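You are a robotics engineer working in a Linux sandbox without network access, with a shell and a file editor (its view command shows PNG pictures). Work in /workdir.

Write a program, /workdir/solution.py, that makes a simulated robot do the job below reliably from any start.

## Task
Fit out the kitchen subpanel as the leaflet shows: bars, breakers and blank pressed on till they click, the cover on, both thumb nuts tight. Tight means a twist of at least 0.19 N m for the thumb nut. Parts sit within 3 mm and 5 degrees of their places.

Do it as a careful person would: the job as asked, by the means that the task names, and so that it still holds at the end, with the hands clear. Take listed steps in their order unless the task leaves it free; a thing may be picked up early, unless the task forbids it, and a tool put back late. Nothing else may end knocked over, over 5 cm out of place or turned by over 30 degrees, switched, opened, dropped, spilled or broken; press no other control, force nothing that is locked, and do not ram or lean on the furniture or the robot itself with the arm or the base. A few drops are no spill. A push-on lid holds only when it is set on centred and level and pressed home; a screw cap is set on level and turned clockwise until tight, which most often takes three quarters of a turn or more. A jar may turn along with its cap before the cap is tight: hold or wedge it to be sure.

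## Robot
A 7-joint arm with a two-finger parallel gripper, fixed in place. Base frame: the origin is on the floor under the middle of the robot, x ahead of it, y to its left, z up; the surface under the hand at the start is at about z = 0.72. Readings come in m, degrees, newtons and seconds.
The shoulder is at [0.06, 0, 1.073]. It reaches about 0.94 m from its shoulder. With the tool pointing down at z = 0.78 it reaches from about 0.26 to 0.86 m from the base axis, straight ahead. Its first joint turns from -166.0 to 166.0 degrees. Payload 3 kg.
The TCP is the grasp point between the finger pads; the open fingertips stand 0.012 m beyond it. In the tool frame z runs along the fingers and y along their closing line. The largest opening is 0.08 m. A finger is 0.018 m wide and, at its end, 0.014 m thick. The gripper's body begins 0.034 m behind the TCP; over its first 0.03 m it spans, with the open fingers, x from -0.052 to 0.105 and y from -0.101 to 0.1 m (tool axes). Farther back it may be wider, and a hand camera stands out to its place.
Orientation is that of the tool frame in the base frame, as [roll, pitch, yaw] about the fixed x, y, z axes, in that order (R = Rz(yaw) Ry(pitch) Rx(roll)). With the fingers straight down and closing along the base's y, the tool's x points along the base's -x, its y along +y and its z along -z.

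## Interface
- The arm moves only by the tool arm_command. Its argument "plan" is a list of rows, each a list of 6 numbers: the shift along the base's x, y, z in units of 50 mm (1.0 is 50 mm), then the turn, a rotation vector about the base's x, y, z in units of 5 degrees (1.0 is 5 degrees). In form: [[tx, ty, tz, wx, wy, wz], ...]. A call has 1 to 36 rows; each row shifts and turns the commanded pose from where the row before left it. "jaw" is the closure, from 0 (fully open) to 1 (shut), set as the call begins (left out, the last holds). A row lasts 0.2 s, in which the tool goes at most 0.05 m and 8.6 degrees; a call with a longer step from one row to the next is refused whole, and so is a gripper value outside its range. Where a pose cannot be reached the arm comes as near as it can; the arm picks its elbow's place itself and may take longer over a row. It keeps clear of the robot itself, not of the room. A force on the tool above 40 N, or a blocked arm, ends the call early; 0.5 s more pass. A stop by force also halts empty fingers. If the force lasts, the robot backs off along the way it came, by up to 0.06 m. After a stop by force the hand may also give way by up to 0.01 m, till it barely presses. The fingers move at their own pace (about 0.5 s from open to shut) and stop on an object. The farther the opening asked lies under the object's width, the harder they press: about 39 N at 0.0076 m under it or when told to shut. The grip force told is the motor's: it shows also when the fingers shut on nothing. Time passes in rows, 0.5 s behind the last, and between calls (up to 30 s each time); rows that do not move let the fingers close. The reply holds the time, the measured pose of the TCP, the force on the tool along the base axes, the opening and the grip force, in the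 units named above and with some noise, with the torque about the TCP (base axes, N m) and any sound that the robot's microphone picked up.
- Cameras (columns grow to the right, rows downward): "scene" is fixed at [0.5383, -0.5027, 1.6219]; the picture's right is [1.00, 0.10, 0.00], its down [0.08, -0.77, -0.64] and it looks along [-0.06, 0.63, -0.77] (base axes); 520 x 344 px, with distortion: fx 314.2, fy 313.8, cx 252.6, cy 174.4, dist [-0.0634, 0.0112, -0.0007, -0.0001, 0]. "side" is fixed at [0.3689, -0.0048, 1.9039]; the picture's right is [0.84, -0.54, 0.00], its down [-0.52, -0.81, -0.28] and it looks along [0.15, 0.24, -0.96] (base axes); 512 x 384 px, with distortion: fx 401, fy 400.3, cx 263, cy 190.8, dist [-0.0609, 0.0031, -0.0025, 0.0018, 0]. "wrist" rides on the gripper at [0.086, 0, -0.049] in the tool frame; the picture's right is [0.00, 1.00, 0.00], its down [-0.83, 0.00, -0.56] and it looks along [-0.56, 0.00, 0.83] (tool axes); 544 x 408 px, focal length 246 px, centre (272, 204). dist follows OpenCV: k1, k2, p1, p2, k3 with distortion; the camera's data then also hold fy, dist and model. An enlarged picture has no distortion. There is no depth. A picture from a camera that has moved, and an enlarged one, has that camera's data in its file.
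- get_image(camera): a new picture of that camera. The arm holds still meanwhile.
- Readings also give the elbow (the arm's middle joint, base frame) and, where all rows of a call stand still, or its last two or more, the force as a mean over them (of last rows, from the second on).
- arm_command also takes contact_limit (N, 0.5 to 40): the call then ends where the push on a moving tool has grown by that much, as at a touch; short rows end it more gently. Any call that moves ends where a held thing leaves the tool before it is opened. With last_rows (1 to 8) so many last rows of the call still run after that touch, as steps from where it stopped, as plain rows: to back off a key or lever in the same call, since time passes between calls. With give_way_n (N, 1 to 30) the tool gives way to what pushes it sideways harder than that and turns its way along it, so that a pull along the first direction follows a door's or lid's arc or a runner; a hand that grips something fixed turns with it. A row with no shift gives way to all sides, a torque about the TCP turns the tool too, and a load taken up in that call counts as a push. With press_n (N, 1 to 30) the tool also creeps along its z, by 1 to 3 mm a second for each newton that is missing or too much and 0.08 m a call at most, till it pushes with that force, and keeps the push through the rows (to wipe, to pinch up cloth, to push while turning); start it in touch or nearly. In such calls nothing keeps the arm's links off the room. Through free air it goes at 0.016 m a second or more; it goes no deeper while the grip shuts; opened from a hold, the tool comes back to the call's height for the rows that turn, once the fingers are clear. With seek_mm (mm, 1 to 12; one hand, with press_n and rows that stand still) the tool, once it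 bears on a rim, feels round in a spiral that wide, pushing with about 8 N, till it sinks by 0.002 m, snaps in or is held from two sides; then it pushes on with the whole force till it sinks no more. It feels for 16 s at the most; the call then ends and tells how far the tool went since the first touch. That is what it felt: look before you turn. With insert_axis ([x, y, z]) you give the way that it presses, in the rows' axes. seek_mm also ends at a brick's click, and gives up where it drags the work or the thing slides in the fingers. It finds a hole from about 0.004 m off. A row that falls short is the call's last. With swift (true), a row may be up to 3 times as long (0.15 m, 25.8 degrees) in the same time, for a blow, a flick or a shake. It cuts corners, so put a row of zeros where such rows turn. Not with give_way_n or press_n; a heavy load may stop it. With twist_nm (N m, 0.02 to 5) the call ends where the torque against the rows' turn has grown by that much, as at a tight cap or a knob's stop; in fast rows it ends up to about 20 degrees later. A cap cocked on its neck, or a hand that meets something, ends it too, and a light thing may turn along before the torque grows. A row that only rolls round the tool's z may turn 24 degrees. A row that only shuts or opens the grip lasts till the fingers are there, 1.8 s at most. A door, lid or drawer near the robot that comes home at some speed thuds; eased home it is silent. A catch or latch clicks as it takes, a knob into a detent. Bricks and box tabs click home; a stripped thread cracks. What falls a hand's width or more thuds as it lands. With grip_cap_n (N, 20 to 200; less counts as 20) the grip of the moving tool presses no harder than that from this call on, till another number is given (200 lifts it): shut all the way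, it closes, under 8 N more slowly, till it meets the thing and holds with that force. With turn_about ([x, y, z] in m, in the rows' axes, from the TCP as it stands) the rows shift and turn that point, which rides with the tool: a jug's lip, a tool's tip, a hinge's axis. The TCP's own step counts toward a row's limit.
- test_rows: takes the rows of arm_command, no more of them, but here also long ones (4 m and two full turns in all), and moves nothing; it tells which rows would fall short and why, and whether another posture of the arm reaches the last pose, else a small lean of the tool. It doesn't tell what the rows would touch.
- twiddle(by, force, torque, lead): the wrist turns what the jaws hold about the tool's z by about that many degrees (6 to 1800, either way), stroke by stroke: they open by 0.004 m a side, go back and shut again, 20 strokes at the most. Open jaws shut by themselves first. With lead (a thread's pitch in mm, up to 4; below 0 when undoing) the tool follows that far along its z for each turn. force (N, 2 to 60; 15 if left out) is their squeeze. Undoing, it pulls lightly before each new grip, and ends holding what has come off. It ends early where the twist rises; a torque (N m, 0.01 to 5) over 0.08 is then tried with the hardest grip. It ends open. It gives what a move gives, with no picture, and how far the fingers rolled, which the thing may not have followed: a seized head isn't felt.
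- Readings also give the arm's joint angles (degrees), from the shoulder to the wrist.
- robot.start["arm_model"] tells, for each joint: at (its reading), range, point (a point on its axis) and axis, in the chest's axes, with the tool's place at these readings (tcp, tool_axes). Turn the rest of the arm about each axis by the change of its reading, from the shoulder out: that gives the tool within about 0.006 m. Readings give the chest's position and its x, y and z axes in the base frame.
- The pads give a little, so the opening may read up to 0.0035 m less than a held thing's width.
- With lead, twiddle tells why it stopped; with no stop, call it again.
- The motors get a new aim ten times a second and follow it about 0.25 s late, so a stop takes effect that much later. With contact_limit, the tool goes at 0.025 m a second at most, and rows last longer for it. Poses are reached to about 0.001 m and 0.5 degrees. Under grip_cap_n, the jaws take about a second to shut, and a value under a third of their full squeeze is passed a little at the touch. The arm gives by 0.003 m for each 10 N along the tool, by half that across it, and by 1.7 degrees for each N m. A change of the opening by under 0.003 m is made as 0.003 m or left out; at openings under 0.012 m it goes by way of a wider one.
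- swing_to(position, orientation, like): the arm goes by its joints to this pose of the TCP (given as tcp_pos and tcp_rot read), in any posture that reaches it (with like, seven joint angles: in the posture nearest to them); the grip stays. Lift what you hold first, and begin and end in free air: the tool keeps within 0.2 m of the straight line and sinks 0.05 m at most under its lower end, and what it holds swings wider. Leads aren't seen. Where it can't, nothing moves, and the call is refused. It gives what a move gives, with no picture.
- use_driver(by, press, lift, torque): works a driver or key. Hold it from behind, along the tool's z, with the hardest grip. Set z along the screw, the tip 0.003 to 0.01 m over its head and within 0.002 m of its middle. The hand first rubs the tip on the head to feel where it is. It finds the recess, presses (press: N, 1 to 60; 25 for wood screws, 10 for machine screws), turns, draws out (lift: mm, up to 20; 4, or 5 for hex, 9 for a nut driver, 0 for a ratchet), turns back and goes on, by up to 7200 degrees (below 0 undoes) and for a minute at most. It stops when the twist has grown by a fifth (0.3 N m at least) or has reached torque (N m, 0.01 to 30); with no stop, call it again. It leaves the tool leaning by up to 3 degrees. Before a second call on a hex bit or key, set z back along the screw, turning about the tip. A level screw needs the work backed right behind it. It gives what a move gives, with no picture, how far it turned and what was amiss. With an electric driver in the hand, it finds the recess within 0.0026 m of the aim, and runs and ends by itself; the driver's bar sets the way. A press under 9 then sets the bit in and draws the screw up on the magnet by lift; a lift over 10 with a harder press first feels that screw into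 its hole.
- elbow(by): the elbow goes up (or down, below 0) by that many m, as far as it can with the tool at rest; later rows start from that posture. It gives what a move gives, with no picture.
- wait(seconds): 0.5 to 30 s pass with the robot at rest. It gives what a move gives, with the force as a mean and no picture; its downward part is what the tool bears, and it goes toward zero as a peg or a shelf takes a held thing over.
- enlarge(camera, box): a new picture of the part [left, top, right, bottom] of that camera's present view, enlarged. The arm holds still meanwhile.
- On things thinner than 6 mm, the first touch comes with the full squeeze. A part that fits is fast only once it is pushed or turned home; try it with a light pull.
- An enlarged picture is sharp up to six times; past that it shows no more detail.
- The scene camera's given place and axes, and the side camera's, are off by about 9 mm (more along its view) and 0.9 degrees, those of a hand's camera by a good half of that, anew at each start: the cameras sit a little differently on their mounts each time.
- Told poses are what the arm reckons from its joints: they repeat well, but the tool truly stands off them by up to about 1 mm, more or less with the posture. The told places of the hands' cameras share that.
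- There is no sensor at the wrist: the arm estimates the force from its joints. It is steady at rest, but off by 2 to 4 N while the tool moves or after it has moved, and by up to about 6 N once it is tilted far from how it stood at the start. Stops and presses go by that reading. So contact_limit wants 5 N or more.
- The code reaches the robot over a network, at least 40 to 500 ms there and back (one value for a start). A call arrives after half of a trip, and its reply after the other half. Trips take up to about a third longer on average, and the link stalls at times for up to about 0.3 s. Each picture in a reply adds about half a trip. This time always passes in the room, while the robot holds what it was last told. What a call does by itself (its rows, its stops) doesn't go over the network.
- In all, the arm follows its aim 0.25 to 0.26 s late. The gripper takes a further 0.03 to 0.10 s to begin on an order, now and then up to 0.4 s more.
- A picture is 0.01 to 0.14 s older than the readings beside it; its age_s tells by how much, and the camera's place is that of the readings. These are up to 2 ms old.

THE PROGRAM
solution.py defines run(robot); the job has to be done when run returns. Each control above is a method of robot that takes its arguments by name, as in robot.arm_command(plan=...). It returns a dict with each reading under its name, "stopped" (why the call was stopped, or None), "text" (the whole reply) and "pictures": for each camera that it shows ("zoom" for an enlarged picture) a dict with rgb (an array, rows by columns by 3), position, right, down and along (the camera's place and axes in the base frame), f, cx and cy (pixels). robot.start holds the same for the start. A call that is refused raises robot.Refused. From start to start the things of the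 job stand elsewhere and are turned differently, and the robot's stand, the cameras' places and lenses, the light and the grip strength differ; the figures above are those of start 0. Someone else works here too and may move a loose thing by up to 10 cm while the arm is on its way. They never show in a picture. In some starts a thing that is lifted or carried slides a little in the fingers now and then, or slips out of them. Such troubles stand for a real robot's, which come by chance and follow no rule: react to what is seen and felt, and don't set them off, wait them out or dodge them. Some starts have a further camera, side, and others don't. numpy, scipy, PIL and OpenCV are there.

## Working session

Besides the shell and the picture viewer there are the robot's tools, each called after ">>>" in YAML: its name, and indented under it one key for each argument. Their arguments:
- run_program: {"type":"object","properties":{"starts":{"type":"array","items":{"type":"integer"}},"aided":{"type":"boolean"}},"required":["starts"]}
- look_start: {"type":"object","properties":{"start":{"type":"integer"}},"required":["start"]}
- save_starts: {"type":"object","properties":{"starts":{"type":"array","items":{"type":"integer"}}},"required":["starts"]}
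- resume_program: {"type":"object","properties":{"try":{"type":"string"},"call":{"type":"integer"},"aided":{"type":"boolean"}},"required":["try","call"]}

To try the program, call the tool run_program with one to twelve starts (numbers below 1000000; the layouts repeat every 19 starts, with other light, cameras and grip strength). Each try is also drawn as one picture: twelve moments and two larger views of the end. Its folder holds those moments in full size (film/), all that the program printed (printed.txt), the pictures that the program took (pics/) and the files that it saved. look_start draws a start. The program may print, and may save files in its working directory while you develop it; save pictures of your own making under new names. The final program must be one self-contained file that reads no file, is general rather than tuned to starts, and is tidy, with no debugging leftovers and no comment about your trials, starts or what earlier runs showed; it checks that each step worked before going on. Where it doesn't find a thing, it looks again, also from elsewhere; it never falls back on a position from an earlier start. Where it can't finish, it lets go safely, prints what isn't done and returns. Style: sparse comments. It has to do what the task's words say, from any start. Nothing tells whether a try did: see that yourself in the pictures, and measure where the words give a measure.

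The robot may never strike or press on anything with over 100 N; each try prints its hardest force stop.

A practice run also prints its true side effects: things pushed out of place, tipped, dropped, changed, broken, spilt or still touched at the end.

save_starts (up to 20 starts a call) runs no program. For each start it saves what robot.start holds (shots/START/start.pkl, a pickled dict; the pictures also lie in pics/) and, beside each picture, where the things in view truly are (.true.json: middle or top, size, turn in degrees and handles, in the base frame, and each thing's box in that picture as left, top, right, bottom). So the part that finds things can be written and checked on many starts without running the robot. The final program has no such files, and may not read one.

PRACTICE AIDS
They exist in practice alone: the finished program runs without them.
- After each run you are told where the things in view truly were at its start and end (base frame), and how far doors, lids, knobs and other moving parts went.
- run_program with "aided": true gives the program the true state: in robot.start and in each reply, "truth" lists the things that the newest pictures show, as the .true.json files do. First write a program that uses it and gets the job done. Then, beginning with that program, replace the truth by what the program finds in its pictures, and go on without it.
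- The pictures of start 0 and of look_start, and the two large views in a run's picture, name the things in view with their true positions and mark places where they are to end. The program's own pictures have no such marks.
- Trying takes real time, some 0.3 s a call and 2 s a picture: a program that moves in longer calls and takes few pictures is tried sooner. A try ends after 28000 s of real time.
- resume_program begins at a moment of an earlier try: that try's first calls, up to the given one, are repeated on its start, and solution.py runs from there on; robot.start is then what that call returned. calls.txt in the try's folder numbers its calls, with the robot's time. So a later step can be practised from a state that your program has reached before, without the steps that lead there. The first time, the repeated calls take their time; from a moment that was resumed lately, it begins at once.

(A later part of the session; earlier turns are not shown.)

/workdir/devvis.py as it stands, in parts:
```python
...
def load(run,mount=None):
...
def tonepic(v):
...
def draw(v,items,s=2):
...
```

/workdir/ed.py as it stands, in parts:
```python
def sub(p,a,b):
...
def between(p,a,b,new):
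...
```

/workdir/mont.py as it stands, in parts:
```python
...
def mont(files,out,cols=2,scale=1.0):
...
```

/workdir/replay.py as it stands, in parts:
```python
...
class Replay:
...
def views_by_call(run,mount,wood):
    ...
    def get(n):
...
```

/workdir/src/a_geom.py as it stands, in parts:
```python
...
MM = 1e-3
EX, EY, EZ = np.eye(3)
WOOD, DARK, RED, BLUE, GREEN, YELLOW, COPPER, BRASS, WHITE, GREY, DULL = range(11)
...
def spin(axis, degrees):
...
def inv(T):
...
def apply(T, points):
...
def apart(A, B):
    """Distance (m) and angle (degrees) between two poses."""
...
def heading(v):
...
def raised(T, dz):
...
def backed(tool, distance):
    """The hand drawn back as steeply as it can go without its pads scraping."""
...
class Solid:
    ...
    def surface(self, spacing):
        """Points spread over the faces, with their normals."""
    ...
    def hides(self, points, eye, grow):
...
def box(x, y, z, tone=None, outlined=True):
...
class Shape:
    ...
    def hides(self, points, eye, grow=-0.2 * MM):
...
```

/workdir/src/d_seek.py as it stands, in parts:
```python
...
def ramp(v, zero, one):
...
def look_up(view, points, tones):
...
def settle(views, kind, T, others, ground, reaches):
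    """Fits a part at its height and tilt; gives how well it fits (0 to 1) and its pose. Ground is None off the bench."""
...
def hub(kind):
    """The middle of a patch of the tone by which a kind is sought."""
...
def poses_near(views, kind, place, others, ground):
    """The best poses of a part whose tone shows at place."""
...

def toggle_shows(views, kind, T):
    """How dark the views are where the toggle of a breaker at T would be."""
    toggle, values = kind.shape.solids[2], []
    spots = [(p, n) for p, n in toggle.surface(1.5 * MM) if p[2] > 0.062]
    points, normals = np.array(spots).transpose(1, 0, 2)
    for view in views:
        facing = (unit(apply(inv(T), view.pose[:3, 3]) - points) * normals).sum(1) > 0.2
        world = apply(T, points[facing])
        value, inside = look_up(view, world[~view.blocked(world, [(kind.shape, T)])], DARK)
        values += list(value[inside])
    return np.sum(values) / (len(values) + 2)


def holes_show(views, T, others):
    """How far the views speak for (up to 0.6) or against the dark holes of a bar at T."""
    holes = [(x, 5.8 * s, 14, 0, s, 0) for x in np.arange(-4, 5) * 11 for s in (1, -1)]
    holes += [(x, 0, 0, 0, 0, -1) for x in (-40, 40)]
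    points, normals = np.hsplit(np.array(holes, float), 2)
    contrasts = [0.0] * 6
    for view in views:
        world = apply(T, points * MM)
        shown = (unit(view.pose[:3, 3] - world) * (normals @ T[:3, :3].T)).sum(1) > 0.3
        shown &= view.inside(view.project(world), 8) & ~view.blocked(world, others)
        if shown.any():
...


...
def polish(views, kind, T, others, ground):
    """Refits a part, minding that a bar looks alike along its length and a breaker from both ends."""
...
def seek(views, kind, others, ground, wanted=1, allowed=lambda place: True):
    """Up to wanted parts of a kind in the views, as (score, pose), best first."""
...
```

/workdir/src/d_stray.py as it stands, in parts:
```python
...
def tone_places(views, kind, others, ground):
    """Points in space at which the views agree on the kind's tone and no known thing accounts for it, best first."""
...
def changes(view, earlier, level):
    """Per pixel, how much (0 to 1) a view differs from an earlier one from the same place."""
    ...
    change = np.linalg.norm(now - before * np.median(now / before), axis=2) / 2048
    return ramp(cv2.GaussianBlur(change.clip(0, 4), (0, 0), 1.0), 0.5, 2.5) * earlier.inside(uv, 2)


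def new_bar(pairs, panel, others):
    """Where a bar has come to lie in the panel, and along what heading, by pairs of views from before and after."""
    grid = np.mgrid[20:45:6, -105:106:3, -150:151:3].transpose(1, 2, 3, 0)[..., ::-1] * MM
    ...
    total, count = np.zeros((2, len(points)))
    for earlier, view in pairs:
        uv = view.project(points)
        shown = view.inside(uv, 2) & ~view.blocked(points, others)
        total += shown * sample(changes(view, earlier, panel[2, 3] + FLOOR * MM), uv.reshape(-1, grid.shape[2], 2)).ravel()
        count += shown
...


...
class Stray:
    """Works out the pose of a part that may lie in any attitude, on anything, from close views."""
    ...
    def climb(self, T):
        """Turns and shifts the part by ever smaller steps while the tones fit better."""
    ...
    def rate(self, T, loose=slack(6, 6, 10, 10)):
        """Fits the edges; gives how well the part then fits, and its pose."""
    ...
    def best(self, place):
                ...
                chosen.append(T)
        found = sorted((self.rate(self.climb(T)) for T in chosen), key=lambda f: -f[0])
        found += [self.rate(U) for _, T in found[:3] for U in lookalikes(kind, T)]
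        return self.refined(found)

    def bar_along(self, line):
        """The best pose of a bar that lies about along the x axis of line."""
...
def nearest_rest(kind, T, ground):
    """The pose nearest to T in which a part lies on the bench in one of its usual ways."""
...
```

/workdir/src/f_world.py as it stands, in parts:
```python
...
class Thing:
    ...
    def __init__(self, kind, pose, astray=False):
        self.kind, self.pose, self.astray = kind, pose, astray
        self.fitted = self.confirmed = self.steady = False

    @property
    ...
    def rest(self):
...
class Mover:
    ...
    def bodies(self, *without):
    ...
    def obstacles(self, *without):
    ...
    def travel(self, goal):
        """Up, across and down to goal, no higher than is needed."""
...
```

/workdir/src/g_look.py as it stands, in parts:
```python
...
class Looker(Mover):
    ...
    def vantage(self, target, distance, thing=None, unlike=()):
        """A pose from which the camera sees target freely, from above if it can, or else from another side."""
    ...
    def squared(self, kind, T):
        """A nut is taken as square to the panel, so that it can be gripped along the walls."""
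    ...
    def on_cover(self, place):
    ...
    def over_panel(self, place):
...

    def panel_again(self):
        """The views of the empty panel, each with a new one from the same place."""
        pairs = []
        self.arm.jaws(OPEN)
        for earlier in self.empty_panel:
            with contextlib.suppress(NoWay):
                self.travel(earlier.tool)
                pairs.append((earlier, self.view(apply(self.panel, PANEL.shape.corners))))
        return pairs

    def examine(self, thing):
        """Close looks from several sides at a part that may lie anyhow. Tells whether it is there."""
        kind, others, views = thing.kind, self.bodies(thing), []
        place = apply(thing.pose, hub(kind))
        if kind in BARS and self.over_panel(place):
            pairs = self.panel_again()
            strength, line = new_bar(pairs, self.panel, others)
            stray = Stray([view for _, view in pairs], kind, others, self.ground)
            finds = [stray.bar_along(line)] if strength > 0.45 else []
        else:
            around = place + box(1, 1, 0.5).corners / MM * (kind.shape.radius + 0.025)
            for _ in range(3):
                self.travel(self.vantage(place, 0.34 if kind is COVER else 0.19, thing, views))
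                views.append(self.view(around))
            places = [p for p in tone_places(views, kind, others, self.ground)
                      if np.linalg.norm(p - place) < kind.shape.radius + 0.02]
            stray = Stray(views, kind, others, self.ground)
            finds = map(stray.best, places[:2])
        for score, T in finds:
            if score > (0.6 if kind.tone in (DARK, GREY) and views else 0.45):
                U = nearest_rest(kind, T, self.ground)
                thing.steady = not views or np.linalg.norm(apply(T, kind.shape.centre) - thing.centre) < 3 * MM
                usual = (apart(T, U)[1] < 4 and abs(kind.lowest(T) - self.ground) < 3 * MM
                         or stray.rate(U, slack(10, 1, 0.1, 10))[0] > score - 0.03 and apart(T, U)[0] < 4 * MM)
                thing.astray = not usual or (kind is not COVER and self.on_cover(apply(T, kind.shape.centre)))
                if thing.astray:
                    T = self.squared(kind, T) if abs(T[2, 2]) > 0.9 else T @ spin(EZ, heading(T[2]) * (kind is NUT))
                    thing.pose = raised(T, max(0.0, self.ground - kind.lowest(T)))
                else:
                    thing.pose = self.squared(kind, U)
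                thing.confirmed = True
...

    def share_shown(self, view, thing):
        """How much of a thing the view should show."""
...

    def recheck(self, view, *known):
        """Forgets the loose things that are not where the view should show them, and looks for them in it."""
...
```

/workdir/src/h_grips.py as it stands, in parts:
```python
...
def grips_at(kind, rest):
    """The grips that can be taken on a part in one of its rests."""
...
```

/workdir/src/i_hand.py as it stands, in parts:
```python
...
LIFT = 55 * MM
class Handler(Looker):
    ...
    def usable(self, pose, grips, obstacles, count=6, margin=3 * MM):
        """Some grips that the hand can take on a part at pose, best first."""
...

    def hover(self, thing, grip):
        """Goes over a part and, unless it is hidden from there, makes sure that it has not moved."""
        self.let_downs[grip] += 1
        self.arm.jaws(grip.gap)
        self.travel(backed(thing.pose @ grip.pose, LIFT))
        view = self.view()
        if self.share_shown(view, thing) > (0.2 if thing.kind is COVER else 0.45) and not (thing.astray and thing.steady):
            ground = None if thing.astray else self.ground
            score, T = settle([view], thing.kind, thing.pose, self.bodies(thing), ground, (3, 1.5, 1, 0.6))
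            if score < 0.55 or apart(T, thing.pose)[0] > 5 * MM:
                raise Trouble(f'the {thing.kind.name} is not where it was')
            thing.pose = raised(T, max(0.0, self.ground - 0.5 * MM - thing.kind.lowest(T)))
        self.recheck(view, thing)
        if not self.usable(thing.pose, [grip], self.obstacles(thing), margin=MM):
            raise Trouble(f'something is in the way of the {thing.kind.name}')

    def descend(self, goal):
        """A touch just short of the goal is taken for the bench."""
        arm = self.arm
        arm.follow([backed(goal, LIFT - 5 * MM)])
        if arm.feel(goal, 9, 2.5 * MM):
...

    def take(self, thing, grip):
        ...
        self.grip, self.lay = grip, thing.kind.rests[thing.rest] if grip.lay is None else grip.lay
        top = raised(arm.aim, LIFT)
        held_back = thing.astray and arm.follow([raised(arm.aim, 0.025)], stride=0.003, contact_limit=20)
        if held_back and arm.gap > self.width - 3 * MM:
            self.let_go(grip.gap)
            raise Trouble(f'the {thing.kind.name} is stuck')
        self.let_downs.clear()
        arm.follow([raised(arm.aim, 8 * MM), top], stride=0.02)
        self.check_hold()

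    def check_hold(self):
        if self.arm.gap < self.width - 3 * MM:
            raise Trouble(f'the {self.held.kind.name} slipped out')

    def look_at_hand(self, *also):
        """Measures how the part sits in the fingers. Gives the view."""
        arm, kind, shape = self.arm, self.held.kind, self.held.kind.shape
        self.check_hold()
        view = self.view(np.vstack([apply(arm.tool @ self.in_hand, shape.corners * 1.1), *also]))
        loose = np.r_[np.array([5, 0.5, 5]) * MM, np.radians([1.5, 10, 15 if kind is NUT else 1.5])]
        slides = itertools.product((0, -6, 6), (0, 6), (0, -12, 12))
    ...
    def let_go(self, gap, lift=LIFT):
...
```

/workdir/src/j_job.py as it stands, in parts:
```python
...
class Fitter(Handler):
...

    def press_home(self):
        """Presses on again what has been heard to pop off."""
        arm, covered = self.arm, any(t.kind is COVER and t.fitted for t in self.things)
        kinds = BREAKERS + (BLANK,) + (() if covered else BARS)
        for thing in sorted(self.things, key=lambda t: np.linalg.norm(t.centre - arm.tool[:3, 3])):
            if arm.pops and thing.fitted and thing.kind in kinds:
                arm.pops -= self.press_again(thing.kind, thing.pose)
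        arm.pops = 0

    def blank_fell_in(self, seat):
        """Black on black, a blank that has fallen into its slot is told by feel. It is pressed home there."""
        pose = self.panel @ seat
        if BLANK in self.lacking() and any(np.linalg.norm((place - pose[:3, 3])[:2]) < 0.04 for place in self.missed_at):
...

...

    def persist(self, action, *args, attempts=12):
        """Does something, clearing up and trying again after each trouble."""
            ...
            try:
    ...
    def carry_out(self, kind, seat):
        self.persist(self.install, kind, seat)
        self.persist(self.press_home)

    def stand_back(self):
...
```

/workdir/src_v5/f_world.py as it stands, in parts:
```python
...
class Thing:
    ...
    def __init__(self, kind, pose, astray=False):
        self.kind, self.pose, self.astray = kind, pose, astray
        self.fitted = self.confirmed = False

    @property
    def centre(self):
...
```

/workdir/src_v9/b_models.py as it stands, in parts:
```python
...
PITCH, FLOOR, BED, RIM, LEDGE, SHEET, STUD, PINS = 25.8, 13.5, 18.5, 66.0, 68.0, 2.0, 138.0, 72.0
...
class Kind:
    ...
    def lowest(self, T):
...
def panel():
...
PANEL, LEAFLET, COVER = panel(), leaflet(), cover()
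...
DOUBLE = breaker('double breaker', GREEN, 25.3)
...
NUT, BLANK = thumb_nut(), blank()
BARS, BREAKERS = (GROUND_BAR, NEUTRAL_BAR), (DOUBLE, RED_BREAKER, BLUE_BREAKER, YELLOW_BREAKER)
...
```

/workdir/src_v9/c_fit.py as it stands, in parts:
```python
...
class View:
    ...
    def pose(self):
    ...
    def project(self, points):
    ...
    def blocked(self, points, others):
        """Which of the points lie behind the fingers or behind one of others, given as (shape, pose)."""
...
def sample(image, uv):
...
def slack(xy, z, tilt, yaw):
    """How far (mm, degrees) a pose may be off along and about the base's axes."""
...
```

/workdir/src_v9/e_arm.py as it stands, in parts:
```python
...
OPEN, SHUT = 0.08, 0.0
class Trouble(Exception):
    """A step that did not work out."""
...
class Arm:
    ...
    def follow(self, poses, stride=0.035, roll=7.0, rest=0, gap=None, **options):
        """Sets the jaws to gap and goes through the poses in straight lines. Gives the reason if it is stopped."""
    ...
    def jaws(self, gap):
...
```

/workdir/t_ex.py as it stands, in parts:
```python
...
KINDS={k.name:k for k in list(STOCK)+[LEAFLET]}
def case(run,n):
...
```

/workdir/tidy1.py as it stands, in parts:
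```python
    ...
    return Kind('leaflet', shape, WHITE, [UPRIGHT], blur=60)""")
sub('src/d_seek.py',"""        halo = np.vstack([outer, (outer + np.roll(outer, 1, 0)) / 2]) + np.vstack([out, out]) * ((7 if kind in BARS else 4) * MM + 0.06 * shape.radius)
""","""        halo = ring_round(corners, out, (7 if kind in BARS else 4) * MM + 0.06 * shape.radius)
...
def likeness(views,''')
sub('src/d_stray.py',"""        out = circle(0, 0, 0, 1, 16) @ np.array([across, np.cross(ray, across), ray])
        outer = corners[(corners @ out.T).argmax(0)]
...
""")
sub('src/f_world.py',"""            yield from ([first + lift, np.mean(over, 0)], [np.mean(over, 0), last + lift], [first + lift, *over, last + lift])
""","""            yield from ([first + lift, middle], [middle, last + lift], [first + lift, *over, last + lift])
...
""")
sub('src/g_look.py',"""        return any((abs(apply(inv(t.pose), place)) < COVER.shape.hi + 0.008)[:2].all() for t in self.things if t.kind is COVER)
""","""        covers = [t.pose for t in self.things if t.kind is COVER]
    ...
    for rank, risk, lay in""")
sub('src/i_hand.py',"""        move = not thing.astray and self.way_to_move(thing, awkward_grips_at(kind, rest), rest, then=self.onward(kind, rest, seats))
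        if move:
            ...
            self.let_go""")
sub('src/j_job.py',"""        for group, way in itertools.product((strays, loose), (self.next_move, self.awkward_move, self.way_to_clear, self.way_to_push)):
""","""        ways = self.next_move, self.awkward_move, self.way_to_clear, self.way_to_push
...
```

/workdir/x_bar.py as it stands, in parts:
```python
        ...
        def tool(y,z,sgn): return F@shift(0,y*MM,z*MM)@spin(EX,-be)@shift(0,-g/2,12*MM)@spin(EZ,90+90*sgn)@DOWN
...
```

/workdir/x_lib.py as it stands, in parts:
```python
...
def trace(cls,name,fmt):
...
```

View /workdir/v/a.png

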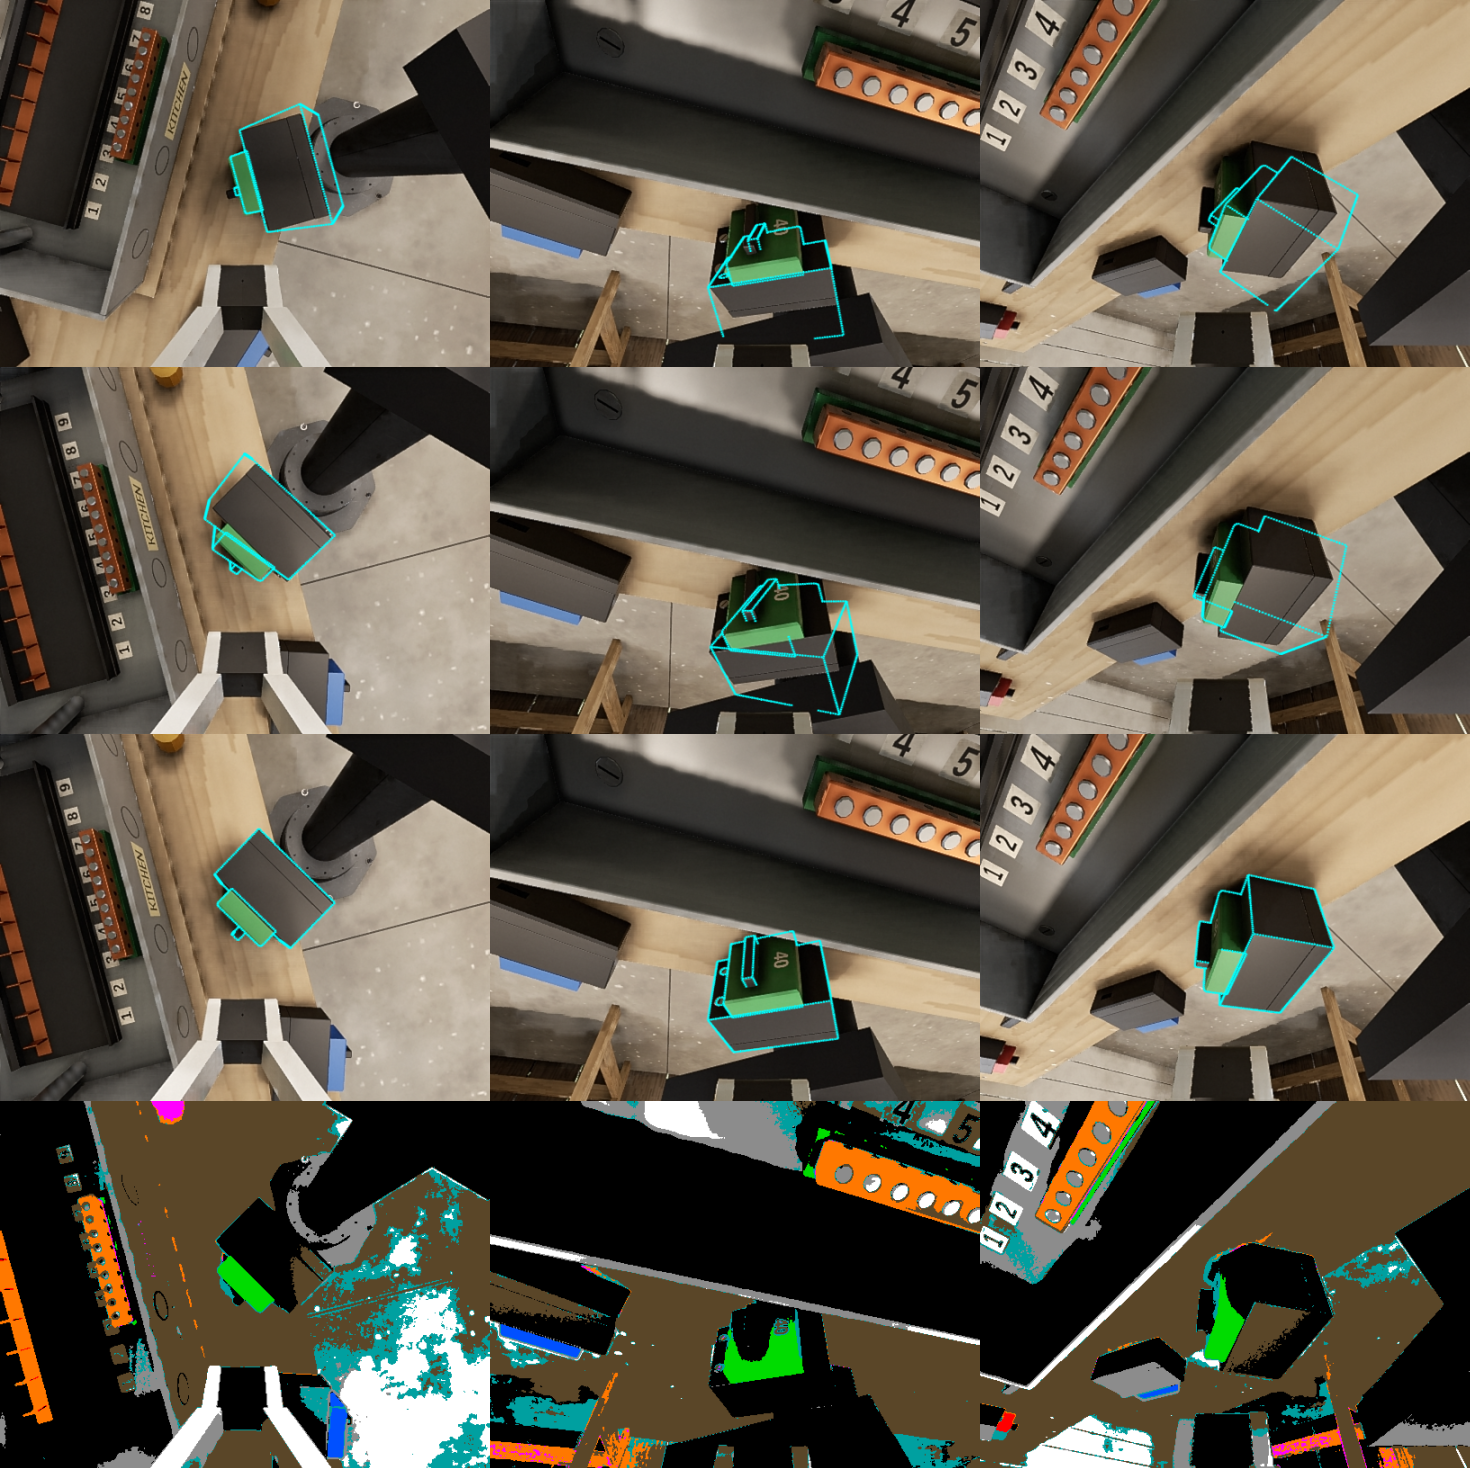

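```bash
cd /workdir; sed -n '/^class Solid/,/^def box/p' src/a_geom.py; sed -n '/^class Shape/,$p' src/a_geom.py; for v in 1 2 3 4 5 6 7 9; do grep -A12 "^def toggle_shows" src_v$v/*.py | grep "blocked\|hides" | cut -c1-200; done
```

```text
class Solid:
    """A convex body; its corners are given in mm."""

    def __init__(self, corners, tone=None, outlined=True):
        self.corners = np.array(corners, float) * MM
        self.tone, self.outlined = tone, outlined
        planes = ConvexHull(self.corners).equations
        self.planes = planes[np.sort(np.unique(planes.round(5) + 0.0, axis=0, return_index=True)[1])]
        self.touch = abs(self.corners @ self.planes[:, :3].T + self.planes[:, 3]) < 1e-6
        self.lo, self.hi = self.corners.min(0), self.corners.max(0)

    def edges(self):
        for i, j in itertools.combinations(range(len(self.corners)), 2):
            faces = np.flatnonzero(self.touch[i] & self.touch[j])
            if len(faces) == 2:
                yield self.corners[i], self.corners[j], *self.planes[faces, :3]

    def surface(self, spacing):
        """Points spread over the faces, with their normals."""
        for plane, on in zip(self.planes, self.touch.T):
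            face, n = self.corners[on], plane[:3]
            u = unit(np.cross(n, np.eye(3)[np.argmin(abs(n))]))
            axes = np.array([u, np.cross(n, u)])
            flat = face @ axes.T
            grids = []
            for lo, hi in zip(flat.min(0), flat.max(0)):
                count = max(1, round((hi - lo) / spacing))
                grids.append(lo + (np.arange(count) + 0.5) * (hi - lo) / count)
            if np.ptp(flat, axis=0).min() > 2.5 * MM:
                points = np.array(list(itertools.product(*grids))) @ axes - plane[3] * n
                for p in points[self.depth(points) < 1e-6]:
                    yield p, n

    def depth(self, points):
        """Roughly the distance from the body; negative inside."""
        return (points @ self.planes[:, :3].T + self.planes[:, 3]).max(-1)

    def hides(self, points, eye, grow):
        height = points @ self.planes[:, :3].T + self.planes[:, 3] - grow
        rate = (eye - points) @ self.planes[:, :3].T
        t = -height / np.where(abs(rate) < 1e-12, 1e-12, rate)
        entry = np.where(rate < 0, t, 0).max(-1).clip(0)
        leave = np.where(rate >= 0, t, 1).min(-1).clip(None, 1)
        return entry < leave

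    def range_along(self, eye, rays, grow):
        """How far rays from eye go before they meet the body."""
        rate = rays @ self.planes[:, :3].T
        t = (grow - eye @ self.planes[:, :3].T - self.planes[:, 3]) / np.where(abs(rate) < 1e-12, 1e-12, rate)
        entry, leave = np.where(rate < 0, t, 0).max(-1), np.where(rate >= 0, t, np.inf).min(-1)
        return np.where(entry < leave, entry, np.inf)

    def may_show(self, tone):
        """Anything can be printed on white, and yellow may pass for brass."""
        return (self.tone in (tone, WHITE) or (self.tone, tone) == (YELLOW, BRASS)
                or (self.tone in (DULL, None) and tone in (DARK, GREY)))


def span(v):
    return (-v, v) if np.isscalar(v) else v


def box(x, y, z, tone=None, outlined=True):
class Shape:
    """Solids and flat outlines (mm, anticlockwise seen from outside), sampled for fitting to pictures."""

    def __init__(self, solids, marks=(), step=2.0, patch=8.0):
        self.solids = solids
        lines = [e for s in solids if s.outlined for e in s.edges()]
        for mark in marks:
            mark = np.array(mark, float) * MM
            n = unit(np.cross(mark[1] - mark[0], mark[2] - mark[1]))
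            lines += [(a, b, n, -n) for a, b in zip(mark, np.roll(mark, -1, 0))]
        rows = [np.zeros((0, 12))]
        for a, b, n1, n2 in lines:
            count = max(1, round(np.linalg.norm(b - a) / (step * MM)))
            t = (np.arange(count)[:, None] + 0.5) / count
            rows.append(np.c_[a + t * (b - a), np.tile(np.r_[unit(b - a), n1, n2], (count, 1))])
        self.points, self.tangents, self.left, self.right = np.hsplit(np.vstack(rows), 4)
        self.is_mark = (self.left * self.right).sum(1) < -0.999
        spots = [(p, n, s.tone) for s in solids if s.tone is not None for p, n in s.surface(patch * MM)]
        self.spots, self.normals, self.tones = (np.array([s[i] for s in spots]) for i in range(3))
        self.corners = np.vstack([s.corners for s in solids])
        self.lo, self.hi = self.corners.min(0), self.corners.max(0)
        self.centre = (self.lo + self.hi) / 2
        self.radius = np.linalg.norm(self.hi - self.lo) / 2

    def cloud(self):
        """Points all over the shape, for keeping clear of it."""
        points = [p for s in self.solids for p, _ in s.surface(12 * MM)]
        for a, b, *_ in (e for s in self.solids for e in s.edges()):
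            points += list(np.linspace(a, b, int(np.linalg.norm(b - a) / (6 * MM)) + 2))
        return np.unique(np.round(points, 4), axis=0)

    @functools.cache
    def toned(self, tone):
        return Shape([s for s in self.solids if s.may_show(tone)], step=50, patch=50)

    def distance(self, points, most):
        """Roughly how near the points come, up to most."""
        points = points[((points > self.lo - most) & (points < self.hi + most)).all(1)]
        return min(most, self.depth(points).min()) if len(points) else most

    def hides(self, points, eye, grow=-0.2 * MM):
        hidden = np.zeros(len(points), bool)
        for solid in self.solids:
            hidden |= solid.hides(points, eye, grow)
        return hidden

    def depth(self, points):
        return np.min([s.depth(points) for s in self.solids], 0)

    def outline(self, eye):
        """Which edge points can be seen from eye."""
        ray = unit(eye - self.points)
        a, b = (ray * self.left).sum(1), (ray * self.right).sum(1)
        sharp = (self.left * self.right).sum(1) < 0.3
        shown = np.where(self.is_mark, a > 0.15, (a * b < 0) | (sharp & (np.minimum(a, b) > 0.15)))
        index = np.flatnonzero(shown)
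        return index[~self.hides(self.points[index], eye)]
src_v1/d_seek.py-        value, inside = look_up(view, world[~view.blocked(world, [(kind.shape, T)])], DARK)
src_v2/d_seek.py-        value, inside = look_up(view, world[~view.blocked(world, [(kind.shape, T)])], DARK)
src_v3/d_seek.py-        value, inside = look_up(view, world[~view.blocked(world, [(kind.shape, T)])], DARK)
src_v4/d_seek.py-        value, inside = look_up(view, world[~view.blocked(world, [(kind.shape, T)])], DARK)
src_v5/d_seek.py-        value, inside = look_up(view, world[~view.blocked(world, [(kind.shape, T)])], DARK)
src_v6/d_seek.py-        value, inside = look_up(view, world[~view.blocked(world, [(kind.shape, T)])], DARK)
src_v7/d_seek.py-        value, inside = look_up(view, world[~view.blocked(world, [(kind.shape, T)])], DARK)
src_v9/d_seek.py-        value, inside = look_up(view, world[~view.blocked(world, [(kind.shape, T)])], DARK)
```

```bash
cd /workdir; cp -r src src_v10; cat ed.py t_ex.py; cat > p1.py <<'EOF'
from ed import *
# toggle
between('src/d_seek.py','def toggle_shows','def holes_show','''def toggle_shows(views, kind, T):
    """How dark the views are where the toggle of a breaker at T would be."""
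    points, values = np.array([p for p, _ in kind.shape.solids[2].surface(1.5 * MM) if p[2] > 0.062]), []
    for view in views:
        world = apply(T, points[~kind.shape.hides(points, apply(inv(T), view.pose[:3, 3]))])
        value, inside = look_up(view, world[~view.blocked(world, [])], DARK)
        values += list(value[inside])
    return np.sum(values) / (len(values) + 2)


''')
# change maps
sub('src/d_stray.py','''    return ramp(cv2.GaussianBlur(change.clip(0, 4), (0, 0), 1.0), 0.5, 2.5) * earlier.inside(uv, 2)
''','''    change = ramp(cv2.GaussianBlur(change.clip(0, 4), (0, 0), 1.0), 0.5, 2.5) * earlier.inside(uv, 2)
    size = int(7 * MM * view.f / (view.pose[2, 3] - level)) | 1
    return cv2.morphologyEx(change, cv2.MORPH_CLOSE, cv2.getStructuringElement(cv2.MORPH_ELLIPSE, (size, size)))
''')
EOF
python3 p1.py; grep -n "def toggle_shows" -A12 src/d_seek.py
```

```text
def sub(p,a,b):
    p='/workdir/'+p; s=open(p).read(); assert s.count(a)==1,(p,s.count(a),a); open(p,'w').write(s.replace(a,b))
def between(p,a,b,new):
    p='/workdir/'+p; s=open(p).read(); i=s.index(a); k=s.index(b,i) if b else len(s); open(p,'w').write(s[:i]+new+s[k:])
exec(open('/workdir/replay.py').read())
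import sys
KINDS={k.name:k for k in list(STOCK)+[LEAFLET]}
def case(run,n):
    D=pickle.load(open(f'runs/{run}/ex_{n}.pkl','rb')); off=min(rl.log(run))-1
    L=rl.log(run); P=pics(run); ks=[m for m in sorted(L) if L[m][1] in('get_image','enlarge')]; P=P[len(P)-len(ks):] if len(P)>=len(ks) else P
    V=[]
    for m in [m for m in ks if m<=n][-3:]:
        r=[L[x][3] for x in sorted(L) if x<m and L[x][3]['t'] is not None][-1]
        v=View(picture(P[ks.index(m)]),frame(Rotation.from_euler('xyz',r['tcp_rot'],degrees=True).as_matrix(),r['tcp_pos']),r['finger_gap'],D['mount']); v.maps=tone_maps(v.rgb,D['wood']); V.append(v)
    others=[(PANEL.bulk,D['panel'])]+[(KINDS[k].bulk,T) for k,T,f in D['things']]
    return V,KINDS[D['kind']],D['place'],others,D['panel']
if __name__=='__main__':
  ims=[]
  for arg in sys.argv[1:]:
    run,ns=arg.split(':')
    for n in ns.split(','):
        V,kind,place,others,P=case(run,int(n)); g=P[2,3]; t=time.time()
        places=[p for p in tone_places(V,kind,others,g) if np.linalg.norm(p-place)<kind.shape.radius+.02]; T=None
        for p in places[:1]:
            sc,T=Stray(V,kind,others,g).best(p)
            print(n,kind.name,(apply(inv(P),p)*1e3).round(),round(sc,2),T is not None and (T[2,:3].round(2),'low %.1f'%((kind.lowest(T)-g)*1e3),overlaps(kind,T,others),'tones %.2f'%tones_fit(V,kind,T,others)[0],'like %.2f'%likeness(V,kind,T,others)[0]),round(time.time()-t))
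        if not places: print(n,'no places')
        ims+=[draw(v,[(kind.shape,T)] if T is not None else [],1) for v in V]+[tonepic(V[1])]
  mont(ims,'v/a.png',4,0.7)
147:def toggle_shows(views, kind, T):
148-    """How dark the views are where the toggle of a breaker at T would be."""
149-    points, values = np.array([p for p, _ in kind.shape.solids[2].surface(1.5 * MM) if p[2] > 0.062]), []
150-    for view in views:
151-        world = apply(T, points[~kind.shape.hides(points, apply(inv(T), view.pose[:3, 3]))])
152-        value, inside = look_up(view, world[~view.blocked(world, [])], DARK)
153-        values += list(value[inside])
154-    return np.sum(values) / (len(values) + 2)
155-
156-
157-def holes_show(views, T, others):
158-    """How far the views speak for (up to 0.6) or against the dark holes of a bar at T."""
159-    holes = [(x, 5.8 * s, 14, 0, s, 0) for x in np.arange(-4, 5) * 11 for s in (1, -1)]
```

```bash
cd /workdir; cat > p2.py <<'EOF'
from ed import *
sub('src/d_stray.py','''    """Where a bar has come to lie in the panel, and along what heading, by pairs of views from before and after."""''',
 '''    """Where a bar has come to lie in the panel, and along what heading, by pairs of a view and what is new in it."""''')
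sub('src/d_stray.py','''    for earlier, view in pairs:
        uv = view.project(points)''','''    for view, change in pairs:
        uv = view.project(points)''')
sub('src/d_stray.py','''sample(changes(view, earlier, panel[2, 3] + FLOOR * MM), uv.reshape(-1, grid.shape[2], 2)).ravel()''','''sample(change, uv.reshape(-1, grid.shape[2], 2)).ravel()''')
sub('src/d_stray.py','''        found = sorted((self.rate(self.climb(T)) for T in chosen), key=lambda f: -f[0])
''','''        resting = [T for _, T in poses_near(self.views, kind, place, self.others, self.ground)]
        found = sorted(map(self.rate, [self.climb(T) for T in chosen] + resting), key=lambda f: -f[0])
''')
between('src/g_look.py','    def panel_again','    def share_shown','''    def panel_again(self):
        """The views of the empty panel taken anew, each with a map of what has changed. Only there do tones count."""
        pairs = []
        self.arm.jaws(OPEN)
        for earlier in self.empty_panel:
            with contextlib.suppress(NoWay):
                self.travel(earlier.tool)
                view = self.view(apply(self.panel, PANEL.shape.corners))
                change = changes(view, earlier, self.ground + FLOOR * MM)
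                view.maps = (view.maps * change[..., None]).astype(np.uint8)
                pairs.append((view, change))
        return pairs

    def examine(self, thing):
        """Close looks from several sides at a part that may lie anyhow. Tells whether it is there."""
        kind, others, views = thing.kind, self.bodies(thing), []
        place = apply(thing.pose, hub(kind))
        boxed = kind in BARS and self.over_panel(place)
        if boxed:
            pairs = self.panel_again()
            strength, line = new_bar(pairs, self.panel, others)
            stray = Stray([view for view, _ in pairs], kind, others, self.ground)
            finds = [stray.bar_along(line)] if strength > 0.2 else []
        else:
            around = place + box(1, 1, 0.5).corners / MM * (kind.shape.radius + 0.025)
            for _ in range(3):
                self.travel(self.vantage(place, 0.34 if kind is COVER else 0.19, thing, views))
                views.append(self.view(around))
            places = [p for p in tone_places(views, kind, others, self.ground)
                      if np.linalg.norm(p - place) < kind.shape.radius + 0.02]
            stray = Stray(views, kind, others, self.ground)
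            finds = map(stray.best, places[:2])
        for score, T in finds:
            if score > (0.4 if boxed else 0.6 if kind.tone in (DARK, GREY) else 0.45):
                U = nearest_rest(kind, T, self.ground)
                usual = (apart(T, U)[1] < 4 and abs(kind.lowest(T) - self.ground) < 3 * MM
                         or stray.rate(U, slack(10, 1, 0.1, 10))[0] > score - 0.03 and apart(T, U)[0] < 4 * MM)
                thing.astray = not usual or (kind is not COVER and self.on_cover(apply(T, kind.shape.centre)))
                if thing.astray:
                    T = self.squared(kind, T) if abs(T[2, 2]) > 0.9 else T @ spin(EZ, heading(T[2]) * (kind is NUT))
                    thing.pose = raised(T, max(0.0, self.ground - kind.lowest(T)))
                else:
                    thing.pose = self.squared(kind, U)
                thing.confirmed = True
                if boxed:
                    thing.doubted_at = thing.centre
                return True
        return False

''')
sub('src/f_world.py','''        self.fitted = self.confirmed = self.steady = False
''','''        self.fitted = self.confirmed = False
        self.doubted_at = np.full(3, np.inf)  # a place at which a single picture did not show it well
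''')
between('src/i_hand.py','    def hover','    def descend','''    def hover(self, thing, grip):
        """Goes over a part and, where one picture can tell, makes sure that it has not moved."""
        self.let_downs[grip] += 1
        self.arm.jaws(grip.gap)
        self.travel(backed(thing.pose @ grip.pose, LIFT))
        view, place = self.view(), thing.centre
        shown = self.share_shown(view, thing) > (0.2 if thing.kind is COVER else 0.45)
        if shown and np.linalg.norm(place - thing.doubted_at) > 3 * MM:
            ground = None if thing.astray else self.ground
            score, T = settle([view], thing.kind, thing.pose, self.bodies(thing), ground, (3, 1.5, 1, 0.6))
            if score < 0.55 or apart(T, thing.pose)[0] > 5 * MM:
                thing.doubted_at = place
                raise Trouble(f'the {thing.kind.name} is not where it was')
            thing.pose = raised(T, max(0.0, self.ground - 0.5 * MM - thing.kind.lowest(T)))
        self.recheck(view, thing)
        if not self.usable(thing.pose, [grip], self.obstacles(thing), margin=MM):
            thing.doubted_at = place
            raise Trouble(f'something is in the way of the {thing.kind.name}')

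''')
between('src/i_hand.py','''        top = raised(arm.aim, LIFT)
''','    def check_hold','''        top = raised(arm.aim, LIFT)
        if thing.astray:
            self.pull_free()
        self.let_downs.clear()
        arm.follow([raised(arm.aim, 8 * MM), top], stride=0.02)
        self.check_hold()

    def pull_free(self):
        """Draws up a part that may be jammed, or may have clicked in where it fell; a little harder at each try."""
        arm, pops, name = self.arm, self.arm.pops, self.held.kind.name
        limit = min(15 + 5 * sum(self.let_downs.values()), 32)
        held_back = arm.follow([raised(arm.aim, 0.025)], stride=0.003, contact_limit=limit)
        popped = arm.pops > pops
        arm.pops -= popped
        if held_back and not popped and arm.gap > self.width - 3 * MM:
            self.let_go(self.grip.gap)
            raise Trouble(f'the {name} is stuck')

''')
between('src/j_job.py','    def press_home','    def blank_fell_in','''    def press_home(self):
        """Presses on again what has been heard to pop off. Bars are out of reach once breakers stand beside them."""
        arm = self.arm
        for thing in sorted(self.things, key=lambda t: np.linalg.norm(t.centre - arm.tool[:3, 3])):
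            if arm.pops and thing.fitted and thing.kind not in (COVER, NUT):
                grips = [grip for grip in grips_at(thing.kind, 0) if grip.final]
                if thing.kind not in BARS or self.usable(thing.pose, grips, self.obstacles(thing), 1, 0):
                    with contextlib.suppress(Trouble):
                        arm.pops -= self.persist(self.press_again, thing.kind, thing.pose, attempts=2)
        arm.pops = 0

''')
sub('src/j_job.py','''        self.persist(self.press_home)
''','''        self.press_home()
''')
sub('src/j_job.py','attempts=12','attempts=16')
EOF
python3 p2.py; grep -n "steady" src/*.py x_*.py; grep -h "examine True \(dou\|red\|blu\|yel\)" runs/03[3-9]*/trace.txt runs/04*/trace.txt | wc -l
```

```text
78
```

```bash
cd /workdir; cat > t_exall.py <<'EOF'
exec(open('/workdir/t_ex.py').read().split("if __name__")[0])
files=sorted(glob.glob('runs/03[789]_*/ex_*.pkl')+glob.glob('runs/04*/ex_*.pkl'))[int(sys.argv[1])::2]
for f in files:
    run,n=f.split('/')[1],int(f.split('_')[-1][:-4]); D=pickle.load(open(f,'rb')); kind=KINDS[D['kind']]; P=D['panel']; g=P[2,3]
    if kind in BARS and (abs(apply(inv(P),D['place']))<PANEL.shape.hi)[:2].all(): continue
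    V,kind,place,others,P=case(run,n)
    places=[p for p in tone_places(V,kind,others,g) if np.linalg.norm(p-place)<kind.shape.radius+.02]; sc,T=0,None
    for p in places[:2]:
        sc,T=Stray(V,kind,others,g).best(p)
        if sc>(0.6 if kind.tone in(DARK,GREY) else 0.45): break
    ok=sc>(0.6 if kind.tone in(DARK,GREY) else 0.45); was=D['pose']
    d='' 
    if ok and was is not None:
        dc=np.linalg.norm(apply(T,kind.shape.centre)-apply(was,kind.shape.centre))*1e3; da=min(apart(T@spin(EZ,a),was)[1] for a in range(0,360,180 if kind in BARS else 5 if kind is NUT else kind.period))
        d=f'{dc:.1f} {da:.0f}'+(' DIFF' if dc>3 or da>8 else '')
    print(run,n,kind.name[:3],f'{sc:.2f}',ok,was is not None,d,'FLIP' if ok!=(was is not None) else '',flush=True)
EOF
ls runs/03[789]_*/ex_*.pkl runs/04*/ex_*.pkl | wc -l; (timeout 570 python3 t_exall.py 0 > v/e0.txt 2>&1 & timeout 570 python3 t_exall.py 1 > v/e1.txt 2>&1; wait); cat v/e0.txt v/e1.txt | wc -l; grep -h "DIFF\|FLIP\|Error" v/e0.txt v/e1.txt; cat v/e0.txt v/e1.txt | awk '{a[$3" "$5]=a[$3" "$5]" "$4} END{for(k in a) print k":"a[k]}' | sort
```

```text
260
59
037_start13 181 dou 0.49 True False  FLIP
037_start16 405 blu 0.78 True True 0.0 180 DIFF 
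038_start10 1372 bla 0.00 False True  FLIP
038_start10 1384 bla 0.00 False True  FLIP
037_start0 518 red 0.71 True True 1.8 180 DIFF 
038_start10 1378 bla 0.28 False True  FLIP
038_start10 1521 bla 0.16 False True  FLIP
bla False: 0.33 0.00 0.00 0.47 0.34 0.32 0.28 0.35 0.25 0.26 0.36 0.28 0.17 0.00 0.00 0.34 0.16 0.38 0.27 0.28 0.40
blu True: 0.74 0.75 0.72 0.68 0.71 0.73 0.78 0.75 0.78 0.72 0.71 0.69 0.69 0.78 0.84 0.78
dou True: 0.49 0.76 0.82 0.71 0.88
gro True: 1.05 0.86 1.02
red True: 0.71 0.71 0.73
thu False: 0.00
thu True: 0.88 0.84 0.88 0.87 0.83
yel True: 0.71 0.73 0.75 0.75 0.63
```

```bash
cd /workdir; python3 t_ex.py 037_start13:181 037_start16:405 037_start0:518; grep -A4 "n181$" runs/037_start13/trace.txt | cut -c1-150;  grep -A6 "n405$" runs/037_start16/trace.txt | cut -c1-150
```

```text
181 double breaker [-84. -95.  82.] 0.49 (array([-0.66, -0.21, -0.72]), 'low 26.9', False, 'tones 0.80', 'like 0.82') 25
405 blue breaker [ 2.  5. 43.] 0.78 (array([ 0.02, -0.63, -0.77]), 'low 19.2', False, 'tones 0.92', 'like 0.92') 24
518 red breaker [-542.  -48.   29.] 0.71 (array([ 1.,  0., -0.]), 'low -1.9', False, 'tones 0.91', 'like 0.94') 12
  examine False dou [-115.  -91.] rest0 z 20 up [0. 0. 1.] astray True cpu 44 n181
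  survey 10 views n201
  examine True dou [-80. -67.] rest1 z 59 up [-0.17  0.95 -0.27] astray True cpu 18 n208
  way_back rank 0 cost 33 w 50 n208
  take tilt 12 w 50.4 gap 50.8 grip 34.2 F -1.3 n218
  examine True blu [-13. -10.] rest1 z 52 up [-0.02  0.63 -0.77] astray True cpu 19 n405
  way_back rank 0 cost 42 w 25 n405
  take tilt 70 w 24.6 gap 24.7 grip 35.6 F -0.3 n417
  set_down tilt 42 ag 0.96 inhand [-1.4 -0.1  1.1 -0.2  2.1 -0.1] n426
  examine True blu [-320.  169.] rest0 z 34 up [0. 0. 1.] astray False cpu 11 n433
  inspect True blu [-320.  169.] rest0 n433
  inspect True blu [-320.  169.] rest0 n436
  take tilt 0 w 44.0 gap 43.7 grip 35.8 F -2.3 n443
```

View /workdir/v/a.png

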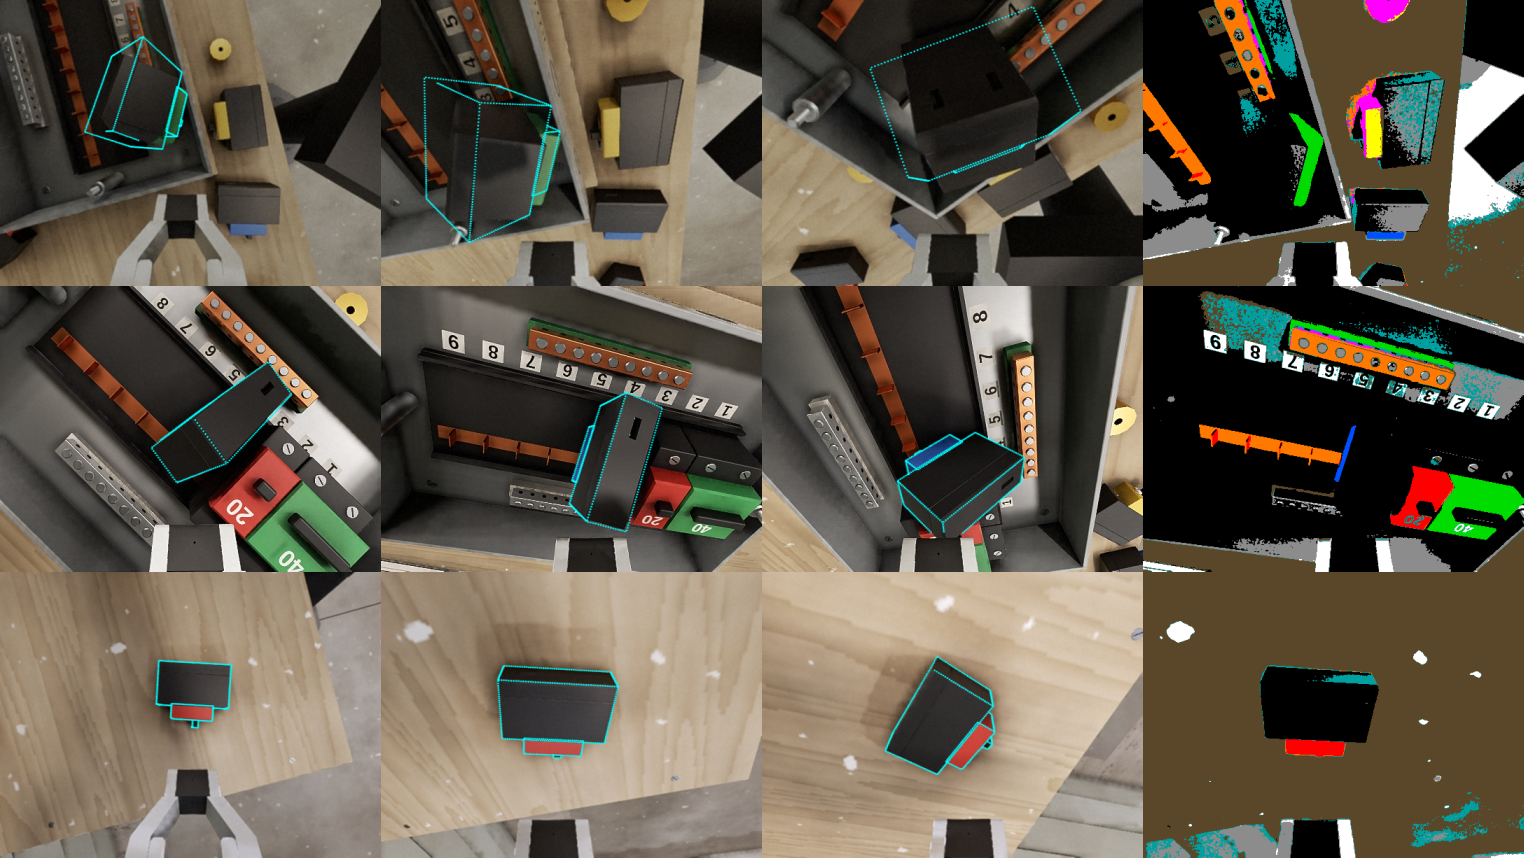

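```bash
cd /workdir; cat > p3.py <<'EOF'
from ed import *
sub('src/g_look.py','''        for score, T in finds:
            if score > (0.4 if boxed else 0.6 if kind.tone in (DARK, GREY) else 0.45):
''','''        least = 0.4 if boxed else 0.6 if kind.tone in (DARK, GREY) else 0.53 if kind in BREAKERS else 0.45
        for score, T in finds:
            if score > least:
''')
EOF
python3 p3.py; cat > t_tog.py <<'EOF'
exec(open('/workdir/replay.py').read())
import sys,re
K={k.name[:3]:k for k in BREAKERS}; rows=[]
for run in sorted(f.split('/')[1] for f in glob.glob('runs/0[34][90]_*/ck_0.pkl') if f[5:8] in('039','040'))[int(sys.argv[1])::2]:
    C=pickle.load(open(f'runs/{run}/ck_0.pkl','rb')); get,ns=views_by_call(run,C['mount'],C['wood']); P=C['panel']; g=P[2,3]; others=[(PANEL.bulk,P)]
    L=[m for m in (re.match(r'  inspect True (dou|red|blu|yel) \[\s*(-?\d+)\.\s+(-?\d+)\.\s*\] rest(\d) n(\d+)',l) for l in open(f'runs/{run}/trace.txt')) if m]
    for m in L[::2]:
        kind=K[m[1]]; p=apply(P,[int(m[2])*MM,int(m[3])*MM,0]); v=get(int(m[5]))
        f=seek([v],kind,others,g,1,lambda q:np.linalg.norm((q-p)[:2])<.04)
        if not f: continue
        a=settle([v],kind,f[0][1],others,g,(2.5,1.5,1,.6)); b=settle([v],kind,a[1]@spin(EZ,180),others,g,(1.5,1,.6))
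        ta,tb=toggle_shows([v],kind,a[1]),toggle_shows([v],kind,b[1])
        if a[0]<b[0]: a,b,ta,tb=b,a,tb,ta
        print(run,m[5],m[1],m[4],f'{a[0]:.2f} {a[0]-b[0]:.3f} {ta-tb:.2f}',flush=True)
EOF
(timeout 500 python3 t_tog.py 0 > v/g0.txt 2>&1 & timeout 500 python3 t_tog.py 1 > v/g1.txt 2>&1; wait); cat v/g0.txt v/g1.txt > v/g.txt; wc -l v/g.txt; sort -k6 -g v/g.txt | head -12; echo; sort -k7 -g v/g.txt | head -14; echo; sort -k5 -g v/g.txt | head -5
```

```text
229 v/g.txt
039_start38 164 dou 2 0.86 0.002 0.45
039_start38 142 dou 2 0.91 0.005 -0.58
040_start1008 439 red 2 0.88 0.005 0.42
039_start39 334 yel 2 0.90 0.006 0.50
040_start1011 233 red 2 0.82 0.006 0.48
040_start1011 275 blu 2 0.86 0.006 0.10
040_start51 374 red 2 0.90 0.006 0.38
040_start54 246 dou 2 0.90 0.006 0.35
039_start44 222 blu 2 0.94 0.007 0.38
039_start48 328 dou 2 0.84 0.007 0.34
039_start48 451 blu 2 0.91 0.007 0.59
040_start55 448 blu 2 0.90 0.007 0.43

039_start41 140 dou 1 0.87 0.010 -0.79
040_start1008 140 dou 2 0.89 0.009 -0.76
040_start53 128 dou 1 0.85 0.009 -0.75
040_start1010 135 dou 1 0.91 0.025 -0.68
040_start50 138 dou 1 0.85 0.009 -0.62
039_start38 142 dou 2 0.91 0.005 -0.58
039_start49 126 dou 2 0.88 0.046 0.03
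040_start1011 275 blu 2 0.86 0.006 0.10
039_start40 385 yel 0 0.83 0.062 0.15
039_start47 275 yel 0 0.88 0.048 0.17
040_start1008 182 red 2 0.94 0.011 0.17
040_start53 332 yel 2 0.84 0.017 0.17
040_start50 342 yel 2 0.91 0.013 0.18
040_start51 410 red 0 0.91 0.054 0.19

040_start55 179 dou 0 0.53 0.051 0.55
039_start38 220 dou 0 0.67 0.094 0.72
040_start1008 475 red 0 0.71 0.050 0.33
040_start1010 280 yel 0 0.74 0.040 0.36
039_start42 349 yel 2 0.75 0.018 0.25
```

```bash
cd /workdir; cat > t_tog2.py <<'EOF'
exec(open('/workdir/replay.py').read())
ims=[]
for run,n in (('039_start41',140),('040_start1010',135),('040_start55',179),('039_start38',220)):
    C=pickle.load(open(f'runs/{run}/ck_0.pkl','rb')); get,ns=views_by_call(run,C['mount'],C['wood']); P=C['panel']; g=P[2,3]; others=[(PANEL.bulk,P)]
    v=get(n); f=seek([v],DOUBLE,others,g,1); s,T=polish([v],DOUBLE,f[0][1],others,g); print(s); ims+=[draw(v,[(DOUBLE.shape,T)],1),tonepic(v)]
mont(ims,'v/a.png',4,0.8)
EOF
python3 t_tog2.py; grep -B3 -A3 "n179$" runs/040_start55/trace.txt | cut -c1-140
```

```text
0.8567763514421487
0.8888717946737481
0.522811797870185
0.8962044537739282
  inspect True dou [-524.   95.] rest2 n161
  take tilt 13 w 44.0 gap 43.9 grip 29.9 F -4.4 n168
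  set_down tilt 77 ag 0.97 inhand [-0.4  0.   1.7 -0.3  0.3  0.1] n176
  inspect True dou [-526.   45.] rest0 n179
  take tilt 0 w 44.0 gap 43.8 grip 30.3 F -3.8 n186
  sight hand 0.85 [-0.5  0.1  1.4  0.1 -0.8 -0.3] panel 0.79 [ 0.2 -0.1  0. ] n190
  sight hand 0.80 [-0.5  0.1  1.4  0.1 -0.7 -0.2] panel 0.88 [-0.1 -0.1 -0. ] n192
```

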